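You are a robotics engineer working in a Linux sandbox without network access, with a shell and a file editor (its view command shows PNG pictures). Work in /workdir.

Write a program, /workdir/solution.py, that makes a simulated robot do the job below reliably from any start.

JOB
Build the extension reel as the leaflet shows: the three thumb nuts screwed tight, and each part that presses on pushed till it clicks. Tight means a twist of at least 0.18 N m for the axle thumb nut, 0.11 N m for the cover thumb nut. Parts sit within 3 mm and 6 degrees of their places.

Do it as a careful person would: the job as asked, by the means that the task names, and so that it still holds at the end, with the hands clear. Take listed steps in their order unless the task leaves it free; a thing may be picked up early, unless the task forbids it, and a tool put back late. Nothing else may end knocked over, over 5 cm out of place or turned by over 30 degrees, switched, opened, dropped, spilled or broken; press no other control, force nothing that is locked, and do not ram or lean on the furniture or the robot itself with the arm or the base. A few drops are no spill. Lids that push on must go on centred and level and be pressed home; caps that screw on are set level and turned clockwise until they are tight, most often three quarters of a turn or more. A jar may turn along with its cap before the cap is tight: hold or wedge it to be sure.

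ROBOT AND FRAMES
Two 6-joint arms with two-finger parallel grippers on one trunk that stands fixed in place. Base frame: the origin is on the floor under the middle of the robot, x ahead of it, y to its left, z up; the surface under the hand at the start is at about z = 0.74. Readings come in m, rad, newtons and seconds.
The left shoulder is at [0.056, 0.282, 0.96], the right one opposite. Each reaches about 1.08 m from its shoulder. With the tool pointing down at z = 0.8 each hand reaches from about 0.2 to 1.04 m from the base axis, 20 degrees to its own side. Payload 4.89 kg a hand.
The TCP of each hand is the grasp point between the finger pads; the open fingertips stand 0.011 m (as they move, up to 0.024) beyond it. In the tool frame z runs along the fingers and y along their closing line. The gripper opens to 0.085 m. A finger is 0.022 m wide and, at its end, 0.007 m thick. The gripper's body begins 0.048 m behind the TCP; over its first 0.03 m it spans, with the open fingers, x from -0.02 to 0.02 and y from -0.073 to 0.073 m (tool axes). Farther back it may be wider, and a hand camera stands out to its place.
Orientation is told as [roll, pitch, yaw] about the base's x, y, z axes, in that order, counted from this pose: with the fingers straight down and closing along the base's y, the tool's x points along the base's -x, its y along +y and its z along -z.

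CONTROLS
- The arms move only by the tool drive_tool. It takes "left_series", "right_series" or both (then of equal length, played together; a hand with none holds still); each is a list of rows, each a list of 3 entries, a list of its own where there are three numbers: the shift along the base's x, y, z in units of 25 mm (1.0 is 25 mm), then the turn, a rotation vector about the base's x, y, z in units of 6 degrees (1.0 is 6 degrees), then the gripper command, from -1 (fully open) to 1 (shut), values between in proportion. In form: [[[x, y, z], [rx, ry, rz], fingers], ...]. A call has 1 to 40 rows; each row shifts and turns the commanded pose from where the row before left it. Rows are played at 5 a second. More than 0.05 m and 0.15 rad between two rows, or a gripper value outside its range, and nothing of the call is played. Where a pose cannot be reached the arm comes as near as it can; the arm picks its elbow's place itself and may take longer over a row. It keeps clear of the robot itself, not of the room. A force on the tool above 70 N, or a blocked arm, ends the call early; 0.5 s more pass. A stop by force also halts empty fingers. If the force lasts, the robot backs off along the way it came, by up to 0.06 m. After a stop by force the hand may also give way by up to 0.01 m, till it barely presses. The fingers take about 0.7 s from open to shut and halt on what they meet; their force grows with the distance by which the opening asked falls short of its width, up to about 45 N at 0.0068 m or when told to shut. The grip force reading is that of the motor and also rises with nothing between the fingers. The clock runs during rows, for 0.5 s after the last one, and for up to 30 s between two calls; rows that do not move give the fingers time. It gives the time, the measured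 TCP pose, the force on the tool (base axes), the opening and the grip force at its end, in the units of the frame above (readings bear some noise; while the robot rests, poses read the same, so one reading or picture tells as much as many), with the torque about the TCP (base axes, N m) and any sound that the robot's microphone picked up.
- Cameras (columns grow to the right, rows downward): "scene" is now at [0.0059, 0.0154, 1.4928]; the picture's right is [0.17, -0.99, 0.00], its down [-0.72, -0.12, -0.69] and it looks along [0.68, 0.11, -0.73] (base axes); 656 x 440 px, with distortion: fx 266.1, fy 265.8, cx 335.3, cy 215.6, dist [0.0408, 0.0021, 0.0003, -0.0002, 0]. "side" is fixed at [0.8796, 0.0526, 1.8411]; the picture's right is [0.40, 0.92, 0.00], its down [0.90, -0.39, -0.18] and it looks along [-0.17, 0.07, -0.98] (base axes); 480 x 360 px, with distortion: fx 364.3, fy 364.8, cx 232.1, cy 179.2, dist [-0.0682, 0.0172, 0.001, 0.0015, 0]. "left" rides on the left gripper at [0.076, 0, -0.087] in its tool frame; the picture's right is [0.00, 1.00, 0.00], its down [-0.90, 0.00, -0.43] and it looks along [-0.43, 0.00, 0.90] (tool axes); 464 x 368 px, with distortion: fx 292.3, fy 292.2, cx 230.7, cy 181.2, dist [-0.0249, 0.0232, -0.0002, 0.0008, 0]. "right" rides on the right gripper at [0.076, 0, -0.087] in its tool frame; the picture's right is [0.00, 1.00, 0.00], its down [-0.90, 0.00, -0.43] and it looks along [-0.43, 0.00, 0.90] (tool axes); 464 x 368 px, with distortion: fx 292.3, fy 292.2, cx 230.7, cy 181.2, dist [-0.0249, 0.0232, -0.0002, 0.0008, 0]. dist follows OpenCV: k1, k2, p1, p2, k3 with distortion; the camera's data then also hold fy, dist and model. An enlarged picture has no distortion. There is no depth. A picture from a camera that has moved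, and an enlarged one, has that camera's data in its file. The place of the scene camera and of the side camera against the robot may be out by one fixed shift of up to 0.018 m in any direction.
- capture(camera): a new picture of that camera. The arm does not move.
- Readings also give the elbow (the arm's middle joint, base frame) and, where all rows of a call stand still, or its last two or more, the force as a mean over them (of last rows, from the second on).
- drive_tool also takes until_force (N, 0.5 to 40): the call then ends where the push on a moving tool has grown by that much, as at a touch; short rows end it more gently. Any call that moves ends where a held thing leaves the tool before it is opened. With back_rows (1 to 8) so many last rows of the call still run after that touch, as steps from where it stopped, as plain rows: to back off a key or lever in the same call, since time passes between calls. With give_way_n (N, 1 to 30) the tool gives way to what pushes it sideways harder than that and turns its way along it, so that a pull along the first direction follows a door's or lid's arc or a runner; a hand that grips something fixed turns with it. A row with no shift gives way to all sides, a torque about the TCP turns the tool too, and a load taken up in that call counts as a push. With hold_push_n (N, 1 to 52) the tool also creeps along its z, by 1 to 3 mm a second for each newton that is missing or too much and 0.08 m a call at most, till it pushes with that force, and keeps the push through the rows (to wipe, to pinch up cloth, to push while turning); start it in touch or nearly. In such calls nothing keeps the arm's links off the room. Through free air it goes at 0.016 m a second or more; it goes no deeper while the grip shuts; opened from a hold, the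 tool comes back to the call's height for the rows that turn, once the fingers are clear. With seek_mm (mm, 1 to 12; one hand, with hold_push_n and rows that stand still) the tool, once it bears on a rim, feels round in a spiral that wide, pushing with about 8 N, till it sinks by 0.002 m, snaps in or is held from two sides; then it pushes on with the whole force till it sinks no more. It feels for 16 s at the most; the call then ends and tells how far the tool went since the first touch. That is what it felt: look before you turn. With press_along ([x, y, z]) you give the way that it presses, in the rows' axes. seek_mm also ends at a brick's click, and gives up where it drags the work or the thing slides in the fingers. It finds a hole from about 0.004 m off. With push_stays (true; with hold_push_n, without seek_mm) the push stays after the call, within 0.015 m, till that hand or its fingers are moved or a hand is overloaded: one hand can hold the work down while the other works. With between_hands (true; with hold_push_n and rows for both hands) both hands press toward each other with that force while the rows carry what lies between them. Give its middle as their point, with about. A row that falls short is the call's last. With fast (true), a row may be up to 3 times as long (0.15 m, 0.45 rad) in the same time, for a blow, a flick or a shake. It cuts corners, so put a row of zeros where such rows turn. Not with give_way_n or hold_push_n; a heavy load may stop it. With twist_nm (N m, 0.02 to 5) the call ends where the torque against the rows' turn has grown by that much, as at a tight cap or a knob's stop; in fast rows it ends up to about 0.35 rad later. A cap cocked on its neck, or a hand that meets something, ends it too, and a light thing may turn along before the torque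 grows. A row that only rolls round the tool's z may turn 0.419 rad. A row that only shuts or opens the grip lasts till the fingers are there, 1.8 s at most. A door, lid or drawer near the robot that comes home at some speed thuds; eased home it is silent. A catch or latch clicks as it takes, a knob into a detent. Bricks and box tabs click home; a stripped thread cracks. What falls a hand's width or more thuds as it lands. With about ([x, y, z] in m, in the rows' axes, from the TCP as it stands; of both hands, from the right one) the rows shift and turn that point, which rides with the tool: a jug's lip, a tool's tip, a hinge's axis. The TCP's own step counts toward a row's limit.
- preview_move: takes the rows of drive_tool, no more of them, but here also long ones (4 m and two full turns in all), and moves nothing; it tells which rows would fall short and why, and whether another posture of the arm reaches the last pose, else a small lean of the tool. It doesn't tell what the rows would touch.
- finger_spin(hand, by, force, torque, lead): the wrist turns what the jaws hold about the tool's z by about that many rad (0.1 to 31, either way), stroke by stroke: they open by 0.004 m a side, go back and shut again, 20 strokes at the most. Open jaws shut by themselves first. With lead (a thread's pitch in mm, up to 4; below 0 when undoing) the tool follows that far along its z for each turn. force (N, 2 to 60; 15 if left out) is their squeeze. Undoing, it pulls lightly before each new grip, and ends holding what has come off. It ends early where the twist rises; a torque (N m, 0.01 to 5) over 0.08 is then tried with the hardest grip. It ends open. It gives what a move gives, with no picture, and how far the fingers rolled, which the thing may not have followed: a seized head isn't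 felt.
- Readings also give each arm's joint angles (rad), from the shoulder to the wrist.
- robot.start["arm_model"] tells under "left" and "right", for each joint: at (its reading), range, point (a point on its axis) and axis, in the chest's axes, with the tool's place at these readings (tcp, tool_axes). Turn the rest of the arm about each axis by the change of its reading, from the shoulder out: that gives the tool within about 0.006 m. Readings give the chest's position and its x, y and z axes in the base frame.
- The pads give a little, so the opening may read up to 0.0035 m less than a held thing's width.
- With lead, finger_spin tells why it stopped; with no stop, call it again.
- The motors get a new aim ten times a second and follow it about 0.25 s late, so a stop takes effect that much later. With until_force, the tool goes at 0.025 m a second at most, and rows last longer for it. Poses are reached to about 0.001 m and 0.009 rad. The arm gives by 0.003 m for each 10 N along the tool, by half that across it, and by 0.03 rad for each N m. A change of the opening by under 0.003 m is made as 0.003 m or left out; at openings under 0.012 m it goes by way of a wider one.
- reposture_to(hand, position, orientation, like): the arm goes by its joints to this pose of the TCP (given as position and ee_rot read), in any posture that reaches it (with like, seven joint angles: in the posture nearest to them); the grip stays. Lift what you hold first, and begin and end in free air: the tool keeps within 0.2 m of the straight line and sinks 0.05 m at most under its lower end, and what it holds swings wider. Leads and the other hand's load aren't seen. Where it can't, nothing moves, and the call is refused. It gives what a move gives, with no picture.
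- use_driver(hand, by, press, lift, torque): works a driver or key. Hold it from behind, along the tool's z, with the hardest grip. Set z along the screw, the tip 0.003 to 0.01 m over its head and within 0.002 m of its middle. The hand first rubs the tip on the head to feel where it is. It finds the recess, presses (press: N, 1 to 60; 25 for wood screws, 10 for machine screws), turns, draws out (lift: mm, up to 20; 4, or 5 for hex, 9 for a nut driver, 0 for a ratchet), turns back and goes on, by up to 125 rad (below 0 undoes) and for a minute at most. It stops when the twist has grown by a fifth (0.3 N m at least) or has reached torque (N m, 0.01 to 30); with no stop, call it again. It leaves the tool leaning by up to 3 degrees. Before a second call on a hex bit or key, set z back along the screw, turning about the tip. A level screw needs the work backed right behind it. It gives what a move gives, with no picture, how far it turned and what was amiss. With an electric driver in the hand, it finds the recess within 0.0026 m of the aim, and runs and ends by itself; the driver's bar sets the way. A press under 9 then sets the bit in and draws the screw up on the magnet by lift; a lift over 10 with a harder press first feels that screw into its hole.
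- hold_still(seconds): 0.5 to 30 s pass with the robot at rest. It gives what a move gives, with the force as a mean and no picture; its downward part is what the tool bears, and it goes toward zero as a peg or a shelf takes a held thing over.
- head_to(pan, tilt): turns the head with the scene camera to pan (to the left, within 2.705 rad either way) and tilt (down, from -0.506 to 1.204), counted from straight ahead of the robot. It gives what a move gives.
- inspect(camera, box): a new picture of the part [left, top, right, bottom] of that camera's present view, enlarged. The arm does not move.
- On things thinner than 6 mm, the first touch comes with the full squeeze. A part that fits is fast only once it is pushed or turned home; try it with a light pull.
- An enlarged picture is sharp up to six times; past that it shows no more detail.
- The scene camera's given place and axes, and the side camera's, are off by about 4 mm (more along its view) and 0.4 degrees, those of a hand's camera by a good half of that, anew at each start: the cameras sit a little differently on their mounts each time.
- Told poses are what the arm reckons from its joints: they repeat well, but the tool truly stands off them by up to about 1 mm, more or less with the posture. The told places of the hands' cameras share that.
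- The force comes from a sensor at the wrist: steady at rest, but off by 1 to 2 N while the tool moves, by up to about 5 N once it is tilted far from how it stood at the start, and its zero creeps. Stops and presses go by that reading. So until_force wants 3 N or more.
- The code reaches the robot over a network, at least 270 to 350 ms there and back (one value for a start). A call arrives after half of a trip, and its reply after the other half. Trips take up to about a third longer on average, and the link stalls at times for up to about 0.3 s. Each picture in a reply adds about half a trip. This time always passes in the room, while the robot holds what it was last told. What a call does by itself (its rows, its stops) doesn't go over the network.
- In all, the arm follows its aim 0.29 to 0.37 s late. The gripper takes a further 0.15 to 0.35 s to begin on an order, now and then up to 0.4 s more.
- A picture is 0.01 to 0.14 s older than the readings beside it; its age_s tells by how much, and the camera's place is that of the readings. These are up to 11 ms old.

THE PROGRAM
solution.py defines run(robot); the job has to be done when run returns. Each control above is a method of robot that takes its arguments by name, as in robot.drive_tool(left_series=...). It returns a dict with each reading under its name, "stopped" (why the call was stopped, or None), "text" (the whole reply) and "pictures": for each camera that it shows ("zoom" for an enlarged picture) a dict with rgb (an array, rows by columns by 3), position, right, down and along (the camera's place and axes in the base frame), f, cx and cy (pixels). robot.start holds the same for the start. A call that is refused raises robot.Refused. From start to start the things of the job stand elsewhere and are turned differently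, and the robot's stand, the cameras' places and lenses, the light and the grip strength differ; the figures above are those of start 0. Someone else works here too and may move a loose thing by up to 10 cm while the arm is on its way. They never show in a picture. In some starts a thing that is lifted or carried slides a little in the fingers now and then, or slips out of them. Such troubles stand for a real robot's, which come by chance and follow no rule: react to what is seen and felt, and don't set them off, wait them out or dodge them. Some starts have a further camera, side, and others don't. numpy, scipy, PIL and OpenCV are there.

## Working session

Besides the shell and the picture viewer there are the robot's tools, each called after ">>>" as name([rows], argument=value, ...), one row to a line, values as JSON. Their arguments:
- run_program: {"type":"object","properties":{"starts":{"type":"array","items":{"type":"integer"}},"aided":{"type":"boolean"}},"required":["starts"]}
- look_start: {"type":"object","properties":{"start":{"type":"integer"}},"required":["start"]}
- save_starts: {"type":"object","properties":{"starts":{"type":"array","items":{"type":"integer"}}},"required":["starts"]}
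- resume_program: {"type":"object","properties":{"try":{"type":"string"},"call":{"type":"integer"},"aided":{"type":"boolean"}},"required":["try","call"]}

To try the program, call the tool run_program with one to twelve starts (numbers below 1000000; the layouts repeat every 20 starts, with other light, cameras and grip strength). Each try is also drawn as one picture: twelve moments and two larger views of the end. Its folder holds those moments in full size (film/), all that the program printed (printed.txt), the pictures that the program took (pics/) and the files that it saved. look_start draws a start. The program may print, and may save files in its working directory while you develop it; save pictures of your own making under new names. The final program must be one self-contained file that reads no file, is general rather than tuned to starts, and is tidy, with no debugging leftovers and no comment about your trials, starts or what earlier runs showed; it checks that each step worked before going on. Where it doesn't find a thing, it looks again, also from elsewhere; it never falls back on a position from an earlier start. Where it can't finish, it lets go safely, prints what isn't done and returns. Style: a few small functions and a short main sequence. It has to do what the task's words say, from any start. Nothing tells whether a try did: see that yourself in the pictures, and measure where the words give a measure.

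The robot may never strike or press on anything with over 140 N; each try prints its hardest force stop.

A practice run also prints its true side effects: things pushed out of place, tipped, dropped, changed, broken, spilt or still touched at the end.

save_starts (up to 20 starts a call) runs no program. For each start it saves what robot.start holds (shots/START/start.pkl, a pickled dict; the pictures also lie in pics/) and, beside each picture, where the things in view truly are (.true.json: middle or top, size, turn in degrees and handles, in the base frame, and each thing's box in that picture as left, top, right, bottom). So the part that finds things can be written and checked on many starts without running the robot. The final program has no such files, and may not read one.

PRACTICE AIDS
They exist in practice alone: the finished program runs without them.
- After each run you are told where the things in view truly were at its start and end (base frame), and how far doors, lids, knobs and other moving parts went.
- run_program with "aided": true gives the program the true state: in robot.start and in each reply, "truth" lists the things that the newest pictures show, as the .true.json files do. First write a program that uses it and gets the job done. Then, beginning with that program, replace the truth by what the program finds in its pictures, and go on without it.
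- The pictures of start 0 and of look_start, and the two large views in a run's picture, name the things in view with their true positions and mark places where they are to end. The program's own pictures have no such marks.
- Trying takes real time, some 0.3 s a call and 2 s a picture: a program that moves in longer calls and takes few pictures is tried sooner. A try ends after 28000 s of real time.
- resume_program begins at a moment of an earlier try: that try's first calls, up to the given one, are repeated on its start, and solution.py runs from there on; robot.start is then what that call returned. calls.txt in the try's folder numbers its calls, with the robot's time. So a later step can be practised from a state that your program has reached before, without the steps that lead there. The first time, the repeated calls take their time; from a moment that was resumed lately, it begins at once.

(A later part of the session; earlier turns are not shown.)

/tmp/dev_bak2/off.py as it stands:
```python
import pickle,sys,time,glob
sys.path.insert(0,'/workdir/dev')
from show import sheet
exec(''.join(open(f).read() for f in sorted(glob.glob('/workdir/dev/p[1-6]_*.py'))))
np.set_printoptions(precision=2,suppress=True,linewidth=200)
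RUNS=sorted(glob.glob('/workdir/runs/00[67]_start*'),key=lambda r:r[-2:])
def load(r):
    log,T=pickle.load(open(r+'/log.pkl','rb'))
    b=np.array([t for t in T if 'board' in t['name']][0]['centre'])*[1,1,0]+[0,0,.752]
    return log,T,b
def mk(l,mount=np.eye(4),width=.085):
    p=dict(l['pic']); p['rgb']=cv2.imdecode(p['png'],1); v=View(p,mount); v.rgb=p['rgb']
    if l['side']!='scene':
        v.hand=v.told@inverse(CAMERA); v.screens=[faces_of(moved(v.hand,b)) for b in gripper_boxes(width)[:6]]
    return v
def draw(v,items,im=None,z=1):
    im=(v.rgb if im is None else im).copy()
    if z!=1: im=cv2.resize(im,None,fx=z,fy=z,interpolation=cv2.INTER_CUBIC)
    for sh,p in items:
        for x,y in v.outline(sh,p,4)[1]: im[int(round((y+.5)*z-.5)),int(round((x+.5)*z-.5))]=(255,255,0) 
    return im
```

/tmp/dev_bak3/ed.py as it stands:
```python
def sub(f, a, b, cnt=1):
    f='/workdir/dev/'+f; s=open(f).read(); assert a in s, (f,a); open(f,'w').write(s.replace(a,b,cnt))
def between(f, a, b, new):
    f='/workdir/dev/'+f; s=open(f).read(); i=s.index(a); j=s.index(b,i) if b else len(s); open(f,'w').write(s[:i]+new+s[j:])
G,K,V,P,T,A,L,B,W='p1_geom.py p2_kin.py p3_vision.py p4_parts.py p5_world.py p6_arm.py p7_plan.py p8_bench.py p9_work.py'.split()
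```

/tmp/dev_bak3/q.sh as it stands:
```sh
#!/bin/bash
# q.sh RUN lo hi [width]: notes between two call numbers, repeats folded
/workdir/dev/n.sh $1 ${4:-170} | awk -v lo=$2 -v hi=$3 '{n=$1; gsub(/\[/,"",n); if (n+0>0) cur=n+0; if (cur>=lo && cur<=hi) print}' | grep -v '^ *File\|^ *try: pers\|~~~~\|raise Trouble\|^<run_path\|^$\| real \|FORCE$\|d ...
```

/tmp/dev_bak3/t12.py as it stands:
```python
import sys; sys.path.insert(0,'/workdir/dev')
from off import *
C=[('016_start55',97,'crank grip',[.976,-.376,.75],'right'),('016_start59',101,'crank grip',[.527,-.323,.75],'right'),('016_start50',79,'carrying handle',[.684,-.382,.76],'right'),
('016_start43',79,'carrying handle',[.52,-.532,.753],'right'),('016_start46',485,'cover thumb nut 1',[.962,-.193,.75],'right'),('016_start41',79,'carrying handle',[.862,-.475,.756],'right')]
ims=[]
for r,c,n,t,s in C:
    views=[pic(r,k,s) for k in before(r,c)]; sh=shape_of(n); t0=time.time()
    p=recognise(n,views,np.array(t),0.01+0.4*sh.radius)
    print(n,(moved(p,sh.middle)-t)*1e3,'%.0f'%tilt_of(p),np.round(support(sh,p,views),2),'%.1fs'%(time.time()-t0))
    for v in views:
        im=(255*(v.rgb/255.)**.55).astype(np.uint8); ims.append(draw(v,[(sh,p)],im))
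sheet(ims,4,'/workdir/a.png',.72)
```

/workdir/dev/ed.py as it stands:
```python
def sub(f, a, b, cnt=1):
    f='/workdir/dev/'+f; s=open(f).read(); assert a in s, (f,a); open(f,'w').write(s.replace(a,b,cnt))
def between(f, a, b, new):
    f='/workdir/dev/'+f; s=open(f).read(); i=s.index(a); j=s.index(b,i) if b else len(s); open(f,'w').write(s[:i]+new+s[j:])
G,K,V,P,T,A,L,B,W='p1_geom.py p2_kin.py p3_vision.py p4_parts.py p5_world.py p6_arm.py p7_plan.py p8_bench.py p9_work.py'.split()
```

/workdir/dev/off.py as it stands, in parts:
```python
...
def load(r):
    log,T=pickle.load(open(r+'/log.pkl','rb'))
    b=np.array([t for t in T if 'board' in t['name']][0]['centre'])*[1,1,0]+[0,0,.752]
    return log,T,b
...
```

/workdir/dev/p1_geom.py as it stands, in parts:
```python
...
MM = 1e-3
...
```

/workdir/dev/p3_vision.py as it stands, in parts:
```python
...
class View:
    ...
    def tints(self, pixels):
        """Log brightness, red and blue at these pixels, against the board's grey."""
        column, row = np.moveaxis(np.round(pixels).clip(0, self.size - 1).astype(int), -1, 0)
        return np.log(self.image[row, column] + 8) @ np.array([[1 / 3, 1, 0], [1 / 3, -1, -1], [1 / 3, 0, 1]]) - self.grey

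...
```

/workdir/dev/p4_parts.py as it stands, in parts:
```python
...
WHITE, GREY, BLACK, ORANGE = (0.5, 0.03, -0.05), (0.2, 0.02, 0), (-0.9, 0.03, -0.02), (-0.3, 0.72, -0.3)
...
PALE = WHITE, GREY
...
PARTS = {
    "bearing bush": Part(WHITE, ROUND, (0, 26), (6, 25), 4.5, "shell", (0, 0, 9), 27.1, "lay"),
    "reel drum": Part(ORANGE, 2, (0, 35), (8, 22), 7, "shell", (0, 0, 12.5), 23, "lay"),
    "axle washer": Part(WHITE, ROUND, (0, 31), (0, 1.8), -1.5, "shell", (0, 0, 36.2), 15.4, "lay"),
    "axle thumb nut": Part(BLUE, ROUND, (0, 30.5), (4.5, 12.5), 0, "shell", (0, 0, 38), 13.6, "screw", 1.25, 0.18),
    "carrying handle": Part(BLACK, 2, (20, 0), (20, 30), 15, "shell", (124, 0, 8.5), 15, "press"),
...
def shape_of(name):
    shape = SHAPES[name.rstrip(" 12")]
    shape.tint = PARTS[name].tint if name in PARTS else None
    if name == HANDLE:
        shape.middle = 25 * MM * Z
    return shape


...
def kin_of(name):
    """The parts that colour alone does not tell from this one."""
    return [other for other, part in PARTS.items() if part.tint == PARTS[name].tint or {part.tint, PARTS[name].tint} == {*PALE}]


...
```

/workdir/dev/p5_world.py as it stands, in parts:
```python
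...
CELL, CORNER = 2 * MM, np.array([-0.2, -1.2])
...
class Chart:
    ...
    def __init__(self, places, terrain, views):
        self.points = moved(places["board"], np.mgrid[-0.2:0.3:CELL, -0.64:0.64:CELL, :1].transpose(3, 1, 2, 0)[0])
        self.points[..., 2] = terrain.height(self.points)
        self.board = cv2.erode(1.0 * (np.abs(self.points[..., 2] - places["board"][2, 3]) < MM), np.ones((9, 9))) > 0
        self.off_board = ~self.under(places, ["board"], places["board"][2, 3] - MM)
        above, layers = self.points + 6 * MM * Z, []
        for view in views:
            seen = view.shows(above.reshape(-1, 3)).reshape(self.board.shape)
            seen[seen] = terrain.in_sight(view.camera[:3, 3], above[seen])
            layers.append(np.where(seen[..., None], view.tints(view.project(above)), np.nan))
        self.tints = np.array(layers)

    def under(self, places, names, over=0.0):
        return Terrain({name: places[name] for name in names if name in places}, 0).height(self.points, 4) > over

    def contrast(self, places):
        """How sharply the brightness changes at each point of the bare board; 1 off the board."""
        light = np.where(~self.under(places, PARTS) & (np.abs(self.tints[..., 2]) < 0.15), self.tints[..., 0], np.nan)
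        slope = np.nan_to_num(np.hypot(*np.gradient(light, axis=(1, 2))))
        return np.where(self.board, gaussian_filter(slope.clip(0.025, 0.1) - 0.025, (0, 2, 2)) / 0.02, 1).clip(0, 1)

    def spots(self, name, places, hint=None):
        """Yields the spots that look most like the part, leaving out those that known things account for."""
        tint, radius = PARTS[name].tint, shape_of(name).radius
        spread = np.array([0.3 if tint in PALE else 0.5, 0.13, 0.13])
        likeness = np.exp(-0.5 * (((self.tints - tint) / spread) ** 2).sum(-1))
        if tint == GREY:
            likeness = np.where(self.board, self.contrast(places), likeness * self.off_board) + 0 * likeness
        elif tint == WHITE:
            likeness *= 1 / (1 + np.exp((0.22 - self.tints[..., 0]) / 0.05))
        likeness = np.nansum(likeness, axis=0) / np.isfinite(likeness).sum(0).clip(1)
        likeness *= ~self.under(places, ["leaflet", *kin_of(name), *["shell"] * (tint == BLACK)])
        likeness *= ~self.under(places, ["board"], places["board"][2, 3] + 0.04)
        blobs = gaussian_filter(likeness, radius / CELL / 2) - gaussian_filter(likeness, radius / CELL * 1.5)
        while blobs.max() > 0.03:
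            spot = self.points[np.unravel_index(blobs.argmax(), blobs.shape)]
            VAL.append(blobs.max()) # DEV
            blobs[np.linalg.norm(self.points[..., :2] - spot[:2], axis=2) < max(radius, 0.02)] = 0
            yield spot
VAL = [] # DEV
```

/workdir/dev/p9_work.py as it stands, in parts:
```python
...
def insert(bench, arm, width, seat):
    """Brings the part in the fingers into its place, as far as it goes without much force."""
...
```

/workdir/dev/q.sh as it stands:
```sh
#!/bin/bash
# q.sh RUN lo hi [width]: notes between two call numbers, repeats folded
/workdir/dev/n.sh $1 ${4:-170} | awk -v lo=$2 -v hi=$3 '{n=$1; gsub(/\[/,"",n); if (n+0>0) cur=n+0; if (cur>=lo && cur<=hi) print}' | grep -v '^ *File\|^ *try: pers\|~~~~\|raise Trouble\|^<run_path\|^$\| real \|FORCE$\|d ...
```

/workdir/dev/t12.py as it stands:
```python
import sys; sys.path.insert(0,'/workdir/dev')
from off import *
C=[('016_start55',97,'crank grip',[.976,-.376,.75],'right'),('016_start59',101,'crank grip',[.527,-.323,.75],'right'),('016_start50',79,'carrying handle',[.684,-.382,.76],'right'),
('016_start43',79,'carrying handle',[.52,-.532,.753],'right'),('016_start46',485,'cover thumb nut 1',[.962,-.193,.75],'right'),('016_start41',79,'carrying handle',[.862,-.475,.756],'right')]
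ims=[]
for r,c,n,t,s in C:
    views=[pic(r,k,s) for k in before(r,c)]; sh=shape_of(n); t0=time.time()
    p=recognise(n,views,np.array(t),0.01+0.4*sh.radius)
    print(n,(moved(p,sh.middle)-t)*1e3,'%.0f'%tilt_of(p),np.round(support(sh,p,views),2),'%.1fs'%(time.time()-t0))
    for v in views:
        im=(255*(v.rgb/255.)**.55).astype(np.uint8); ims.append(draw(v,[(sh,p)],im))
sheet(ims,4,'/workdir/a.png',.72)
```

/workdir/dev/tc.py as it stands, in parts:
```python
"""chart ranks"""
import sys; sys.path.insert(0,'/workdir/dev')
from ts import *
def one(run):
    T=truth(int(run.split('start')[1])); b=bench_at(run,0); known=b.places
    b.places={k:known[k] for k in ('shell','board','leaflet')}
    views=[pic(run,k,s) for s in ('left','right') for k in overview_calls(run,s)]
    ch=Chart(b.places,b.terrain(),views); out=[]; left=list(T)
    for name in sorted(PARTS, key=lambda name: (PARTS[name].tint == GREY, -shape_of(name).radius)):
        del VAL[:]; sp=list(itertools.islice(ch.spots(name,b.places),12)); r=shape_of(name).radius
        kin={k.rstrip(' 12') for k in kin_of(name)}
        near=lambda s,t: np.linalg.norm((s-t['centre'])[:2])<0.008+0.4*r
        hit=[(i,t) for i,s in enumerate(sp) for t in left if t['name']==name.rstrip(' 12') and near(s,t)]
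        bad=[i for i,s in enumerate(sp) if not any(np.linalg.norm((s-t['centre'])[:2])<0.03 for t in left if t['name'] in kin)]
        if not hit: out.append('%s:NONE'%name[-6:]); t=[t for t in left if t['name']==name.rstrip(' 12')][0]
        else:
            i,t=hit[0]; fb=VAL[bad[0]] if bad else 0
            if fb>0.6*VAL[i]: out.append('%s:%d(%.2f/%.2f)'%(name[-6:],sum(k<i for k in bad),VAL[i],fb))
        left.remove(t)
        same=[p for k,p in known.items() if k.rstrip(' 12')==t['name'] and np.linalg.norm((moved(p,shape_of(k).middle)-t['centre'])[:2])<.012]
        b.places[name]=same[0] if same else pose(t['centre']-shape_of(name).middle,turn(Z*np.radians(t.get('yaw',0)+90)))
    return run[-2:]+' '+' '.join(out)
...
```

View /workdir/a.png

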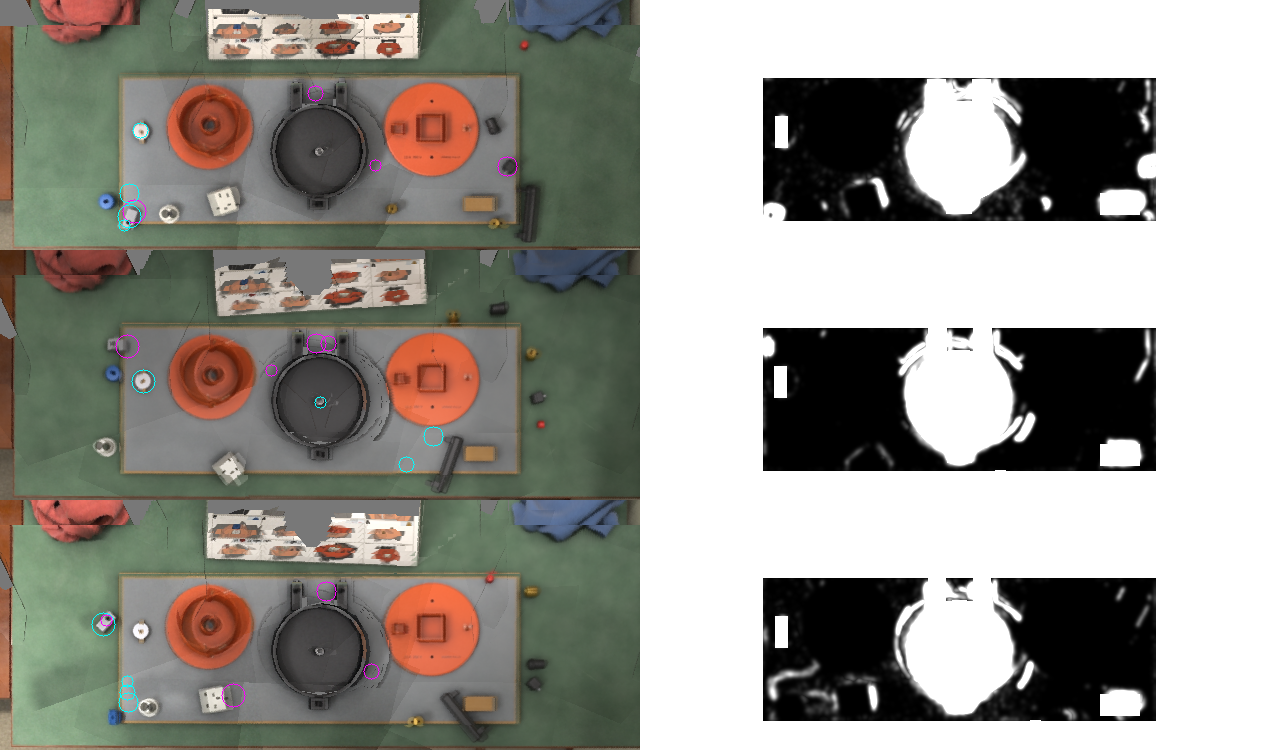

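```bash
cd /workdir/dev && cat > /tmp/e.py <<'E'
import sys; sys.path.insert(0,'/workdir/dev')
from ed import *
sub(T,'''        self.off_board = ~self.under(places, ["board"], places["board"][2, 3] - MM)
''','')
sub(T,'''cv2.erode(1.0 * (np.abs(self.points[..., 2] - places["board"][2, 3]) < MM), np.ones((9, 9))) > 0''','''np.abs(self.points[..., 2] - places["board"][2, 3]) < MM''')
between(T,'    def contrast(','        while blobs.max()','''    def contrast(self, places):
        """How much each point of the bare board differs in brightness from the board around it."""
        bare = self.board & ~self.under(places, PARTS) & (np.abs(self.tints[..., 2]) < 0.15)
        light = np.nan_to_num(self.tints[..., 0])
        sums, counts = (gaussian_filter(layers, (0, 8, 8)) for layers in (light * bare, 1.0 * bare))
        return np.where(self.board, 1 - np.exp(-((light - sums / (counts + 1e-6)) / 0.15) ** 2), 1)

    def spots(self, name, places, hint=None):
        """Yields the spots that look most like the part, leaving out those that known things account for."""
        tint, radius = PARTS[name].tint, shape_of(name).radius
        spread = np.array([SP[0] if tint == GREY else 0.25 if tint == WHITE else 0.5, 0.13, 0.13])
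        likeness = np.exp(-0.5 * (((self.tints - tint + SP[1] * X * (tint == GREY)) / spread) ** 2).sum(-1)) * (self.contrast(places) if tint in PALE else 1)
        likeness = np.nansum(likeness, axis=0) / np.isfinite(likeness).sum(0).clip(1)
        likeness *= ~self.under(places, ["leaflet", *kin_of(name), *["shell"] * (tint == BLACK)])
        likeness *= ~self.under(places, ["board"], places["board"][2, 3] + 0.04)
        if tint == GREY:
            likeness *= 1 - SP[2] * cv2.dilate(1.0 * self.under(places, ["shell", *PARTS]), np.ones((15, 15)))
        blobs = gaussian_filter(likeness, radius / CELL / 2) - gaussian_filter(likeness, radius / CELL * 1.5)
''')
sub(T,'VAL = [] # DEV','VAL = []; SP = [0.25, 0, 0] # DEV')
E
python3 /tmp/e.py; sed -i "s/if fb>0.6\*VAL\[i\]:/if fb>0.9*VAL[i] or name=='lead guide':/" tc.py; for v in "0.25,0,0" "0.35,0.2,0.6" "0.5,0.3,0.6"; do echo "SP $v"; OMP_NUM_THREADS=1 python3 tc.py "SP[:]=[$v]" | tr '\n' '|' | sed 's/  */ /g'; echo; done
```

```text
SP 0.25,0,0
20 mb nut:0(0.21/0.20) guide:0(0.35/0.10)|22 guide:0(0.39/0.16)|23 guide:0(0.24/0.15)|24 l drum:0(0.30/0.30) guide:0(0.41/0.10)|40 guide:0(0.36/0.12)|41 guide:0(0.41/0.12)|43 guide:1(0.19/0.20)|46 handle:0(0.30/0.30) guide:0(0.35/0.13)|48 mb nut:0(0.19/0.18) guide:0(0.22/0.15)|50 guide:0(0.34/0.10)|55 guide:0(0.32/0.12)|59 guide:0(0.42/0.13)|
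SP 0.35,0.2,0.6
20 mb nut:0(0.21/0.20) guide:0(0.37/0.09)|22 guide:0(0.34/0.12)|23 guide:0(0.24/0.14)|24 l drum:0(0.30/0.30) guide:0(0.38/0.10)|40 guide:0(0.35/0.11)|41 guide:0(0.34/0.12)|43 guide:0(0.21/0.20)|46 handle:0(0.30/0.30) guide:0(0.36/0.13)|48 mb nut:0(0.19/0.18) guide:0(0.20/0.15)|50 guide:0(0.30/0.12)|55 guide:0(0.37/0.12)|59 guide:0(0.38/0.13)|
SP 0.5,0.3,0.6
20 mb nut:0(0.21/0.20) guide:0(0.42/0.12)|22 guide:0(0.38/0.14)|23 guide:0(0.29/0.18)|24 l drum:0(0.30/0.30) guide:0(0.40/0.14)|40 guide:0(0.40/0.14)|41 guide:0(0.36/0.14)|43 guide:0(0.26/0.22)|46 handle:0(0.30/0.30) guide:0(0.41/0.15)|48 mb nut:0(0.19/0.18) guide:0(0.26/0.19)|50 guide:0(0.35/0.14)|55 guide:0(0.40/0.15)|59 guide:0(0.40/0.15)|
```

```bash
cd /workdir && cat dev/t13.py | head -30; for k in "scene" " cal " "pregrasp" " hold " "follow" "find_again shell" "find_again .*r[u ]" "measure" "taker"; do echo -n "$k: "; cat runs/01[46]_start*/notes.txt | grep -- "$k" | grep -v "^ *\[" | sed 's/.*(\(-\?[0-9.]*\) [-0-9.]*).*/\1/' | sort -n | awk '{a[NR]=$1} END{print NR, a[1],a[2],a[3],a[int(NR*.05)+1],a[int(NR*.2)+1],a[int(NR/2)]}'; done; dev/q.sh 016_start59 625 680 130 | grep -v follow | head -20; grep -h -i "hardest" runs/016_start46/*.txt | head -3; grep -B3 -A2 "70" runs/016_start46/notes.txt | grep -i -B2 -A1 "stopped.*70" | cut -c1-260 | tail -5
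```

```text
import sys; sys.path.insert(0,'/workdir/dev')
from off import *
exec(open('/workdir/dev/t12.py').read().split('\n',2)[2].split('ims=[]')[0])
for r,c,n,t,s in C:
    views=[pic(r,k,s) for k in before(r,c)]; sh=shape_of(n); t0=time.time()
    p=recognise(n,views,np.array(t),0.01+0.4*sh.radius)
    if 'handle' in n:
        bar=pose([0,0,.025]); tries=[p@bar@pose(rotation=turn(Y*a))@inverse(bar) for a in np.radians(np.arange(0,360,15))]
    else: tries=[p, shifted(p,np.array(t)-moved(p,sh.middle))]
    tries+=[guess(sh,[q[:3,:3]],moved(q,sh.middle),views,0.008,0.008) for q in tries]
    for q in best_fits(sh,tries,views,(2,1.2,.7,.4,.25),1):
        print(n,np.round(support(sh,p,views),2),'->',(moved(q,sh.middle)-t)*1e3,'%.0f'%tilt_of(q),np.round(support(sh,q,views),2),'%.1fs'%(time.time()-t0))
        ims=globals().setdefault('ims',[])
        for v in views:
            im=(255*(v.rgb/255.)**.55).astype(np.uint8); im=draw(v,[(sh,q)],im,2); x,y=(v.project(moved(q,sh.middle))*2).astype(int); 
            ims.append(cv2.getRectSubPix(im,(440,380),(int(x),int(y))))
        print('   ',[np.round(support(sh,refine(sh,q,[v],freedom(2,.1)),[v]),2) for v in views])
sheet(ims,4,'/workdir/a.png',.8)
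scene: 12 0.59 0.61 0.63 0.59 0.63 0.69
 cal : 72 0.64 0.68 0.68 0.69 0.75 0.79
pregrasp: 139 -0.02 0.54 0.57 0.60 0.67 0.75
 hold : 134 0.46 0.46 0.48 0.51 0.61 0.68
follow: 224 0.43 0.54 0.55 0.60 0.67 0.76
find_again shell: 42 0.50 0.51 0.51 0.51 0.58 0.64
find_again .*r[u ]: 41 0.54 0.61 0.75 0.75 0.79 0.81
measure: 272 0.22 0.43 0.44 0.59 0.70 0.78
taker: 4 0.47 0.54 0.55 0.47 0.47 0.54
628 1900s identify crank grip [0.61 0.13 0.76] tilt 86.50 (0.38 35.21)
632 1909s identify crank grip [0.59 0.13 0.76] tilt 68.03 (0.42 39.15)
636 1918s identify crank grip [0.63 0.14 0.76] tilt 156.75 (0.35 38.04)
641 1934s identify crank grip [ 0.58 -0.05 0.76] tilt 38.66 (0.17 -16.54)
645 1945s measure thermal cutout right [ 0.03 0.15 -0.23] tilt 89.55 (0.73 256.21)
645 1945s PLAN thermal cutout right stand stand 4.25 lean 67.50 pick 22.06 tips [ 0. 0. 13.5]
647 1953s pregrasp [ 0.16 -0.4 0. ] (0.77 162.17)
650 1960s grip thermal cutout 20.00 20.00 42.5 [0.1 1.2 0.5]
651 1962s TROUBLE the right arm found no free way
660 1984s measure thermal cutout right [ 0.05 -0.24 0.55] tilt 90.35 (0.72 256.38)
660 1984s PLAN thermal cutout right stand stand 3.72 lean 56.25 pick 34.10 tips [ 0. 0. 13.5]
662 1993s pregrasp [ 0.19 -0.13 -0. ] (0.87 192.94)
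665 2000s grip thermal cutout 20.00 20.00 42.4 [-0.8 1.7 1. ]
668 2007s hold [0.21 0.28 0.14] [ 0.06 0.2 -0.31] (0.78 151.90) 20.00
670 2012s set down [-0.11 -0.65 -0.48]
680 2040s measure thermal cutout right [-0.48 -0.15 0.71] tilt 0.00 (0.87 357.51)
680 2040s PLAN thermal cutout right seat seat 1.22 lean 0.00 pick 0.00 tips [ 0. 0. 13.5]
   [1582 drive_tool] left joints allow a turn about the tool's z of: [3.316, -2.618] | heard: snap | stops so far: 1, the hardest at 70 N | stopped in row 4 (left hand): the force on the tool passed its limit at 70 N (the readings are from after the stop); the commanded pose is now the measured one
   [1581 drive_tool] left joints allow a turn about the tool's z of: [3.316, -2.618]
1581 3807s   press 30 866.95 [-2.4  1.1 29.4] False
   [1582 drive_tool] left joints allow a turn about the tool's z of: [3.316, -2.618] | heard: snap | stops so far: 1, the hardest at 70 N | stopped in row 4 (left hand): the force on the tool passed its limit at 70 N (the readings are from after the stop); the
1582 3808s   press 35 863.05 [0.1 1.5 3.8] True
```

```bash
cd /workdir/dev && grep -l "true.json\|tilt'\]" t*.py; head -c 1500 t9.py; python3 - <<'E'
import json,glob,pickle,numpy as np
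for n in range(20):
    T={}
    for f in glob.glob('/workdir/shots/%d/pics/*.true.json'%n):
        for t in json.load(open(f))['things']: T[t['name'],round(t['centre'][1],2)]=t
    b=[t for t in T.values() if 'board' in t['name']][0]['centre']
    far=max((t for t in T.values()),key=lambda t:t['centre'][0])
    print(n,b[:2],len(T),far['name'][-6:],far['centre'][:2],end=' | ')
E
```

```text
t5.py
ts.py
import sys,os
sys.argv=[sys.argv[0]]+sys.argv[1:]
exec(open('/workdir/dev/off.py').read())
for f in sorted(glob.glob('/workdir/dev/p[7-9]_*.py')): exec(open(f).read())
note=lambda *a:None
W=pickle.load(open('dev/places.pkl','rb')); R={**pickle.load(open('dev/fits0.pkl','rb')),**pickle.load(open('dev/fits1.pkl','rb'))}
class Rob:
    start={'pictures':{s:dict(f=292,cx=230,cy=181,rgb=np.zeros((368,464,3))) for s in ('left','right')},**{s+'_grip_width':.085 for s in ('left','right')}}
for r in RUNS[int(sys.argv[1])::2]:
    pl=dict(W[r]); pl['shell']=shifted(pl['shell'],-.6*MM*Z); pl['board']=shifted(pl['board'],-.6*MM*Z)
    for (rr,tag),p in R.items():
        if rr==r: pl[tag[0] if tag[0] in PARTS else tag[0]+(' 2' if tag[0]+' 1' in pl else ' 1')]=p
    b=Bench(Rob()); b.places=pl; out=[]; t0=time.time()
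    for n,part in PARTS.items():
        p=pl[n]
        if n=='axle washer' and p[2,2]<0: pl[n]=p@pose([0,0,.0018],turn(X*np.pi))
        s=n.split()[-1][:4]+':'
        for _ in range(4):
            try: m,k=plan(b,n,b.arms)
            except Trouble: s+='NONE'; break
            s+='%s%s%.1f '%(m.arm.side[0].upper(),k[:4],m.cost)
            if k=='hand over':
                tk=b.arms[m.arm is b.arms[0]]; side=MIRROR[tk.side][1,1]; (w,G,c),=grips_on(HANDLE); G=np.vstack([f@G for f in turned_alike(HANDLE,pose())]); c=np.tile(c,2)
                su=(G[:,1,3]*side>8*MM)&(G[:,1,0]*side>.5)&(G[:,1,2]*side<-.3)
                tot=target_costs(tk,b.terrain(n),n,turned_alike(0 [0.698, 0.08] 15 cutout [0.882, -0.27] | 1 [0.748, -0.02] 15 g bush [0.91, 0.325] | 2 [0.698, -0.07] 15  guide [0.876, 0.291] | 3 [0.648, -0.12] 15 button [0.856, -0.53] | 4 [0.748, 0.03] 15 cutout [0.947, -0.317] | 5 [0.648, -0.02] 15 k grip [0.824, -0.337] | 6 [0.798, 0.03] 15 mb nut [0.993, -0.239] | 7 [0.698, 0.08] 15 button [0.876, -0.304] | 8 [0.748, -0.07] 15 button [0.888, -0.41] | 9 [0.698, -0.02] 15  guide [0.882, 0.365] | 10 [0.798, 0.03] 15 cutout [0.993, -0.261] | 11 [0.698, 0.03] 16 eaflet [0.978, 0.055] | 12 [0.748, -0.02] 15 k grip [0.935, -0.357] | 13 [0.748, -0.02] 15 g bush [0.924, 0.361] | 14 [0.698, 0.03] 15  guide [0.86, 0.314] | 15 [0.798, -0.02] 15 k grip [0.976, -0.376] | 16 [0.648, 0.03] 16 eaflet [0.928, 0.105] | 17 [0.748, 0.03] 15 button [0.948, -0.312] | 18 [0.648, -0.12] 16 eaflet [0.925, -0.092] | 19 [0.698, -0.02] 15  guide [0.875, 0.418] | 
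```

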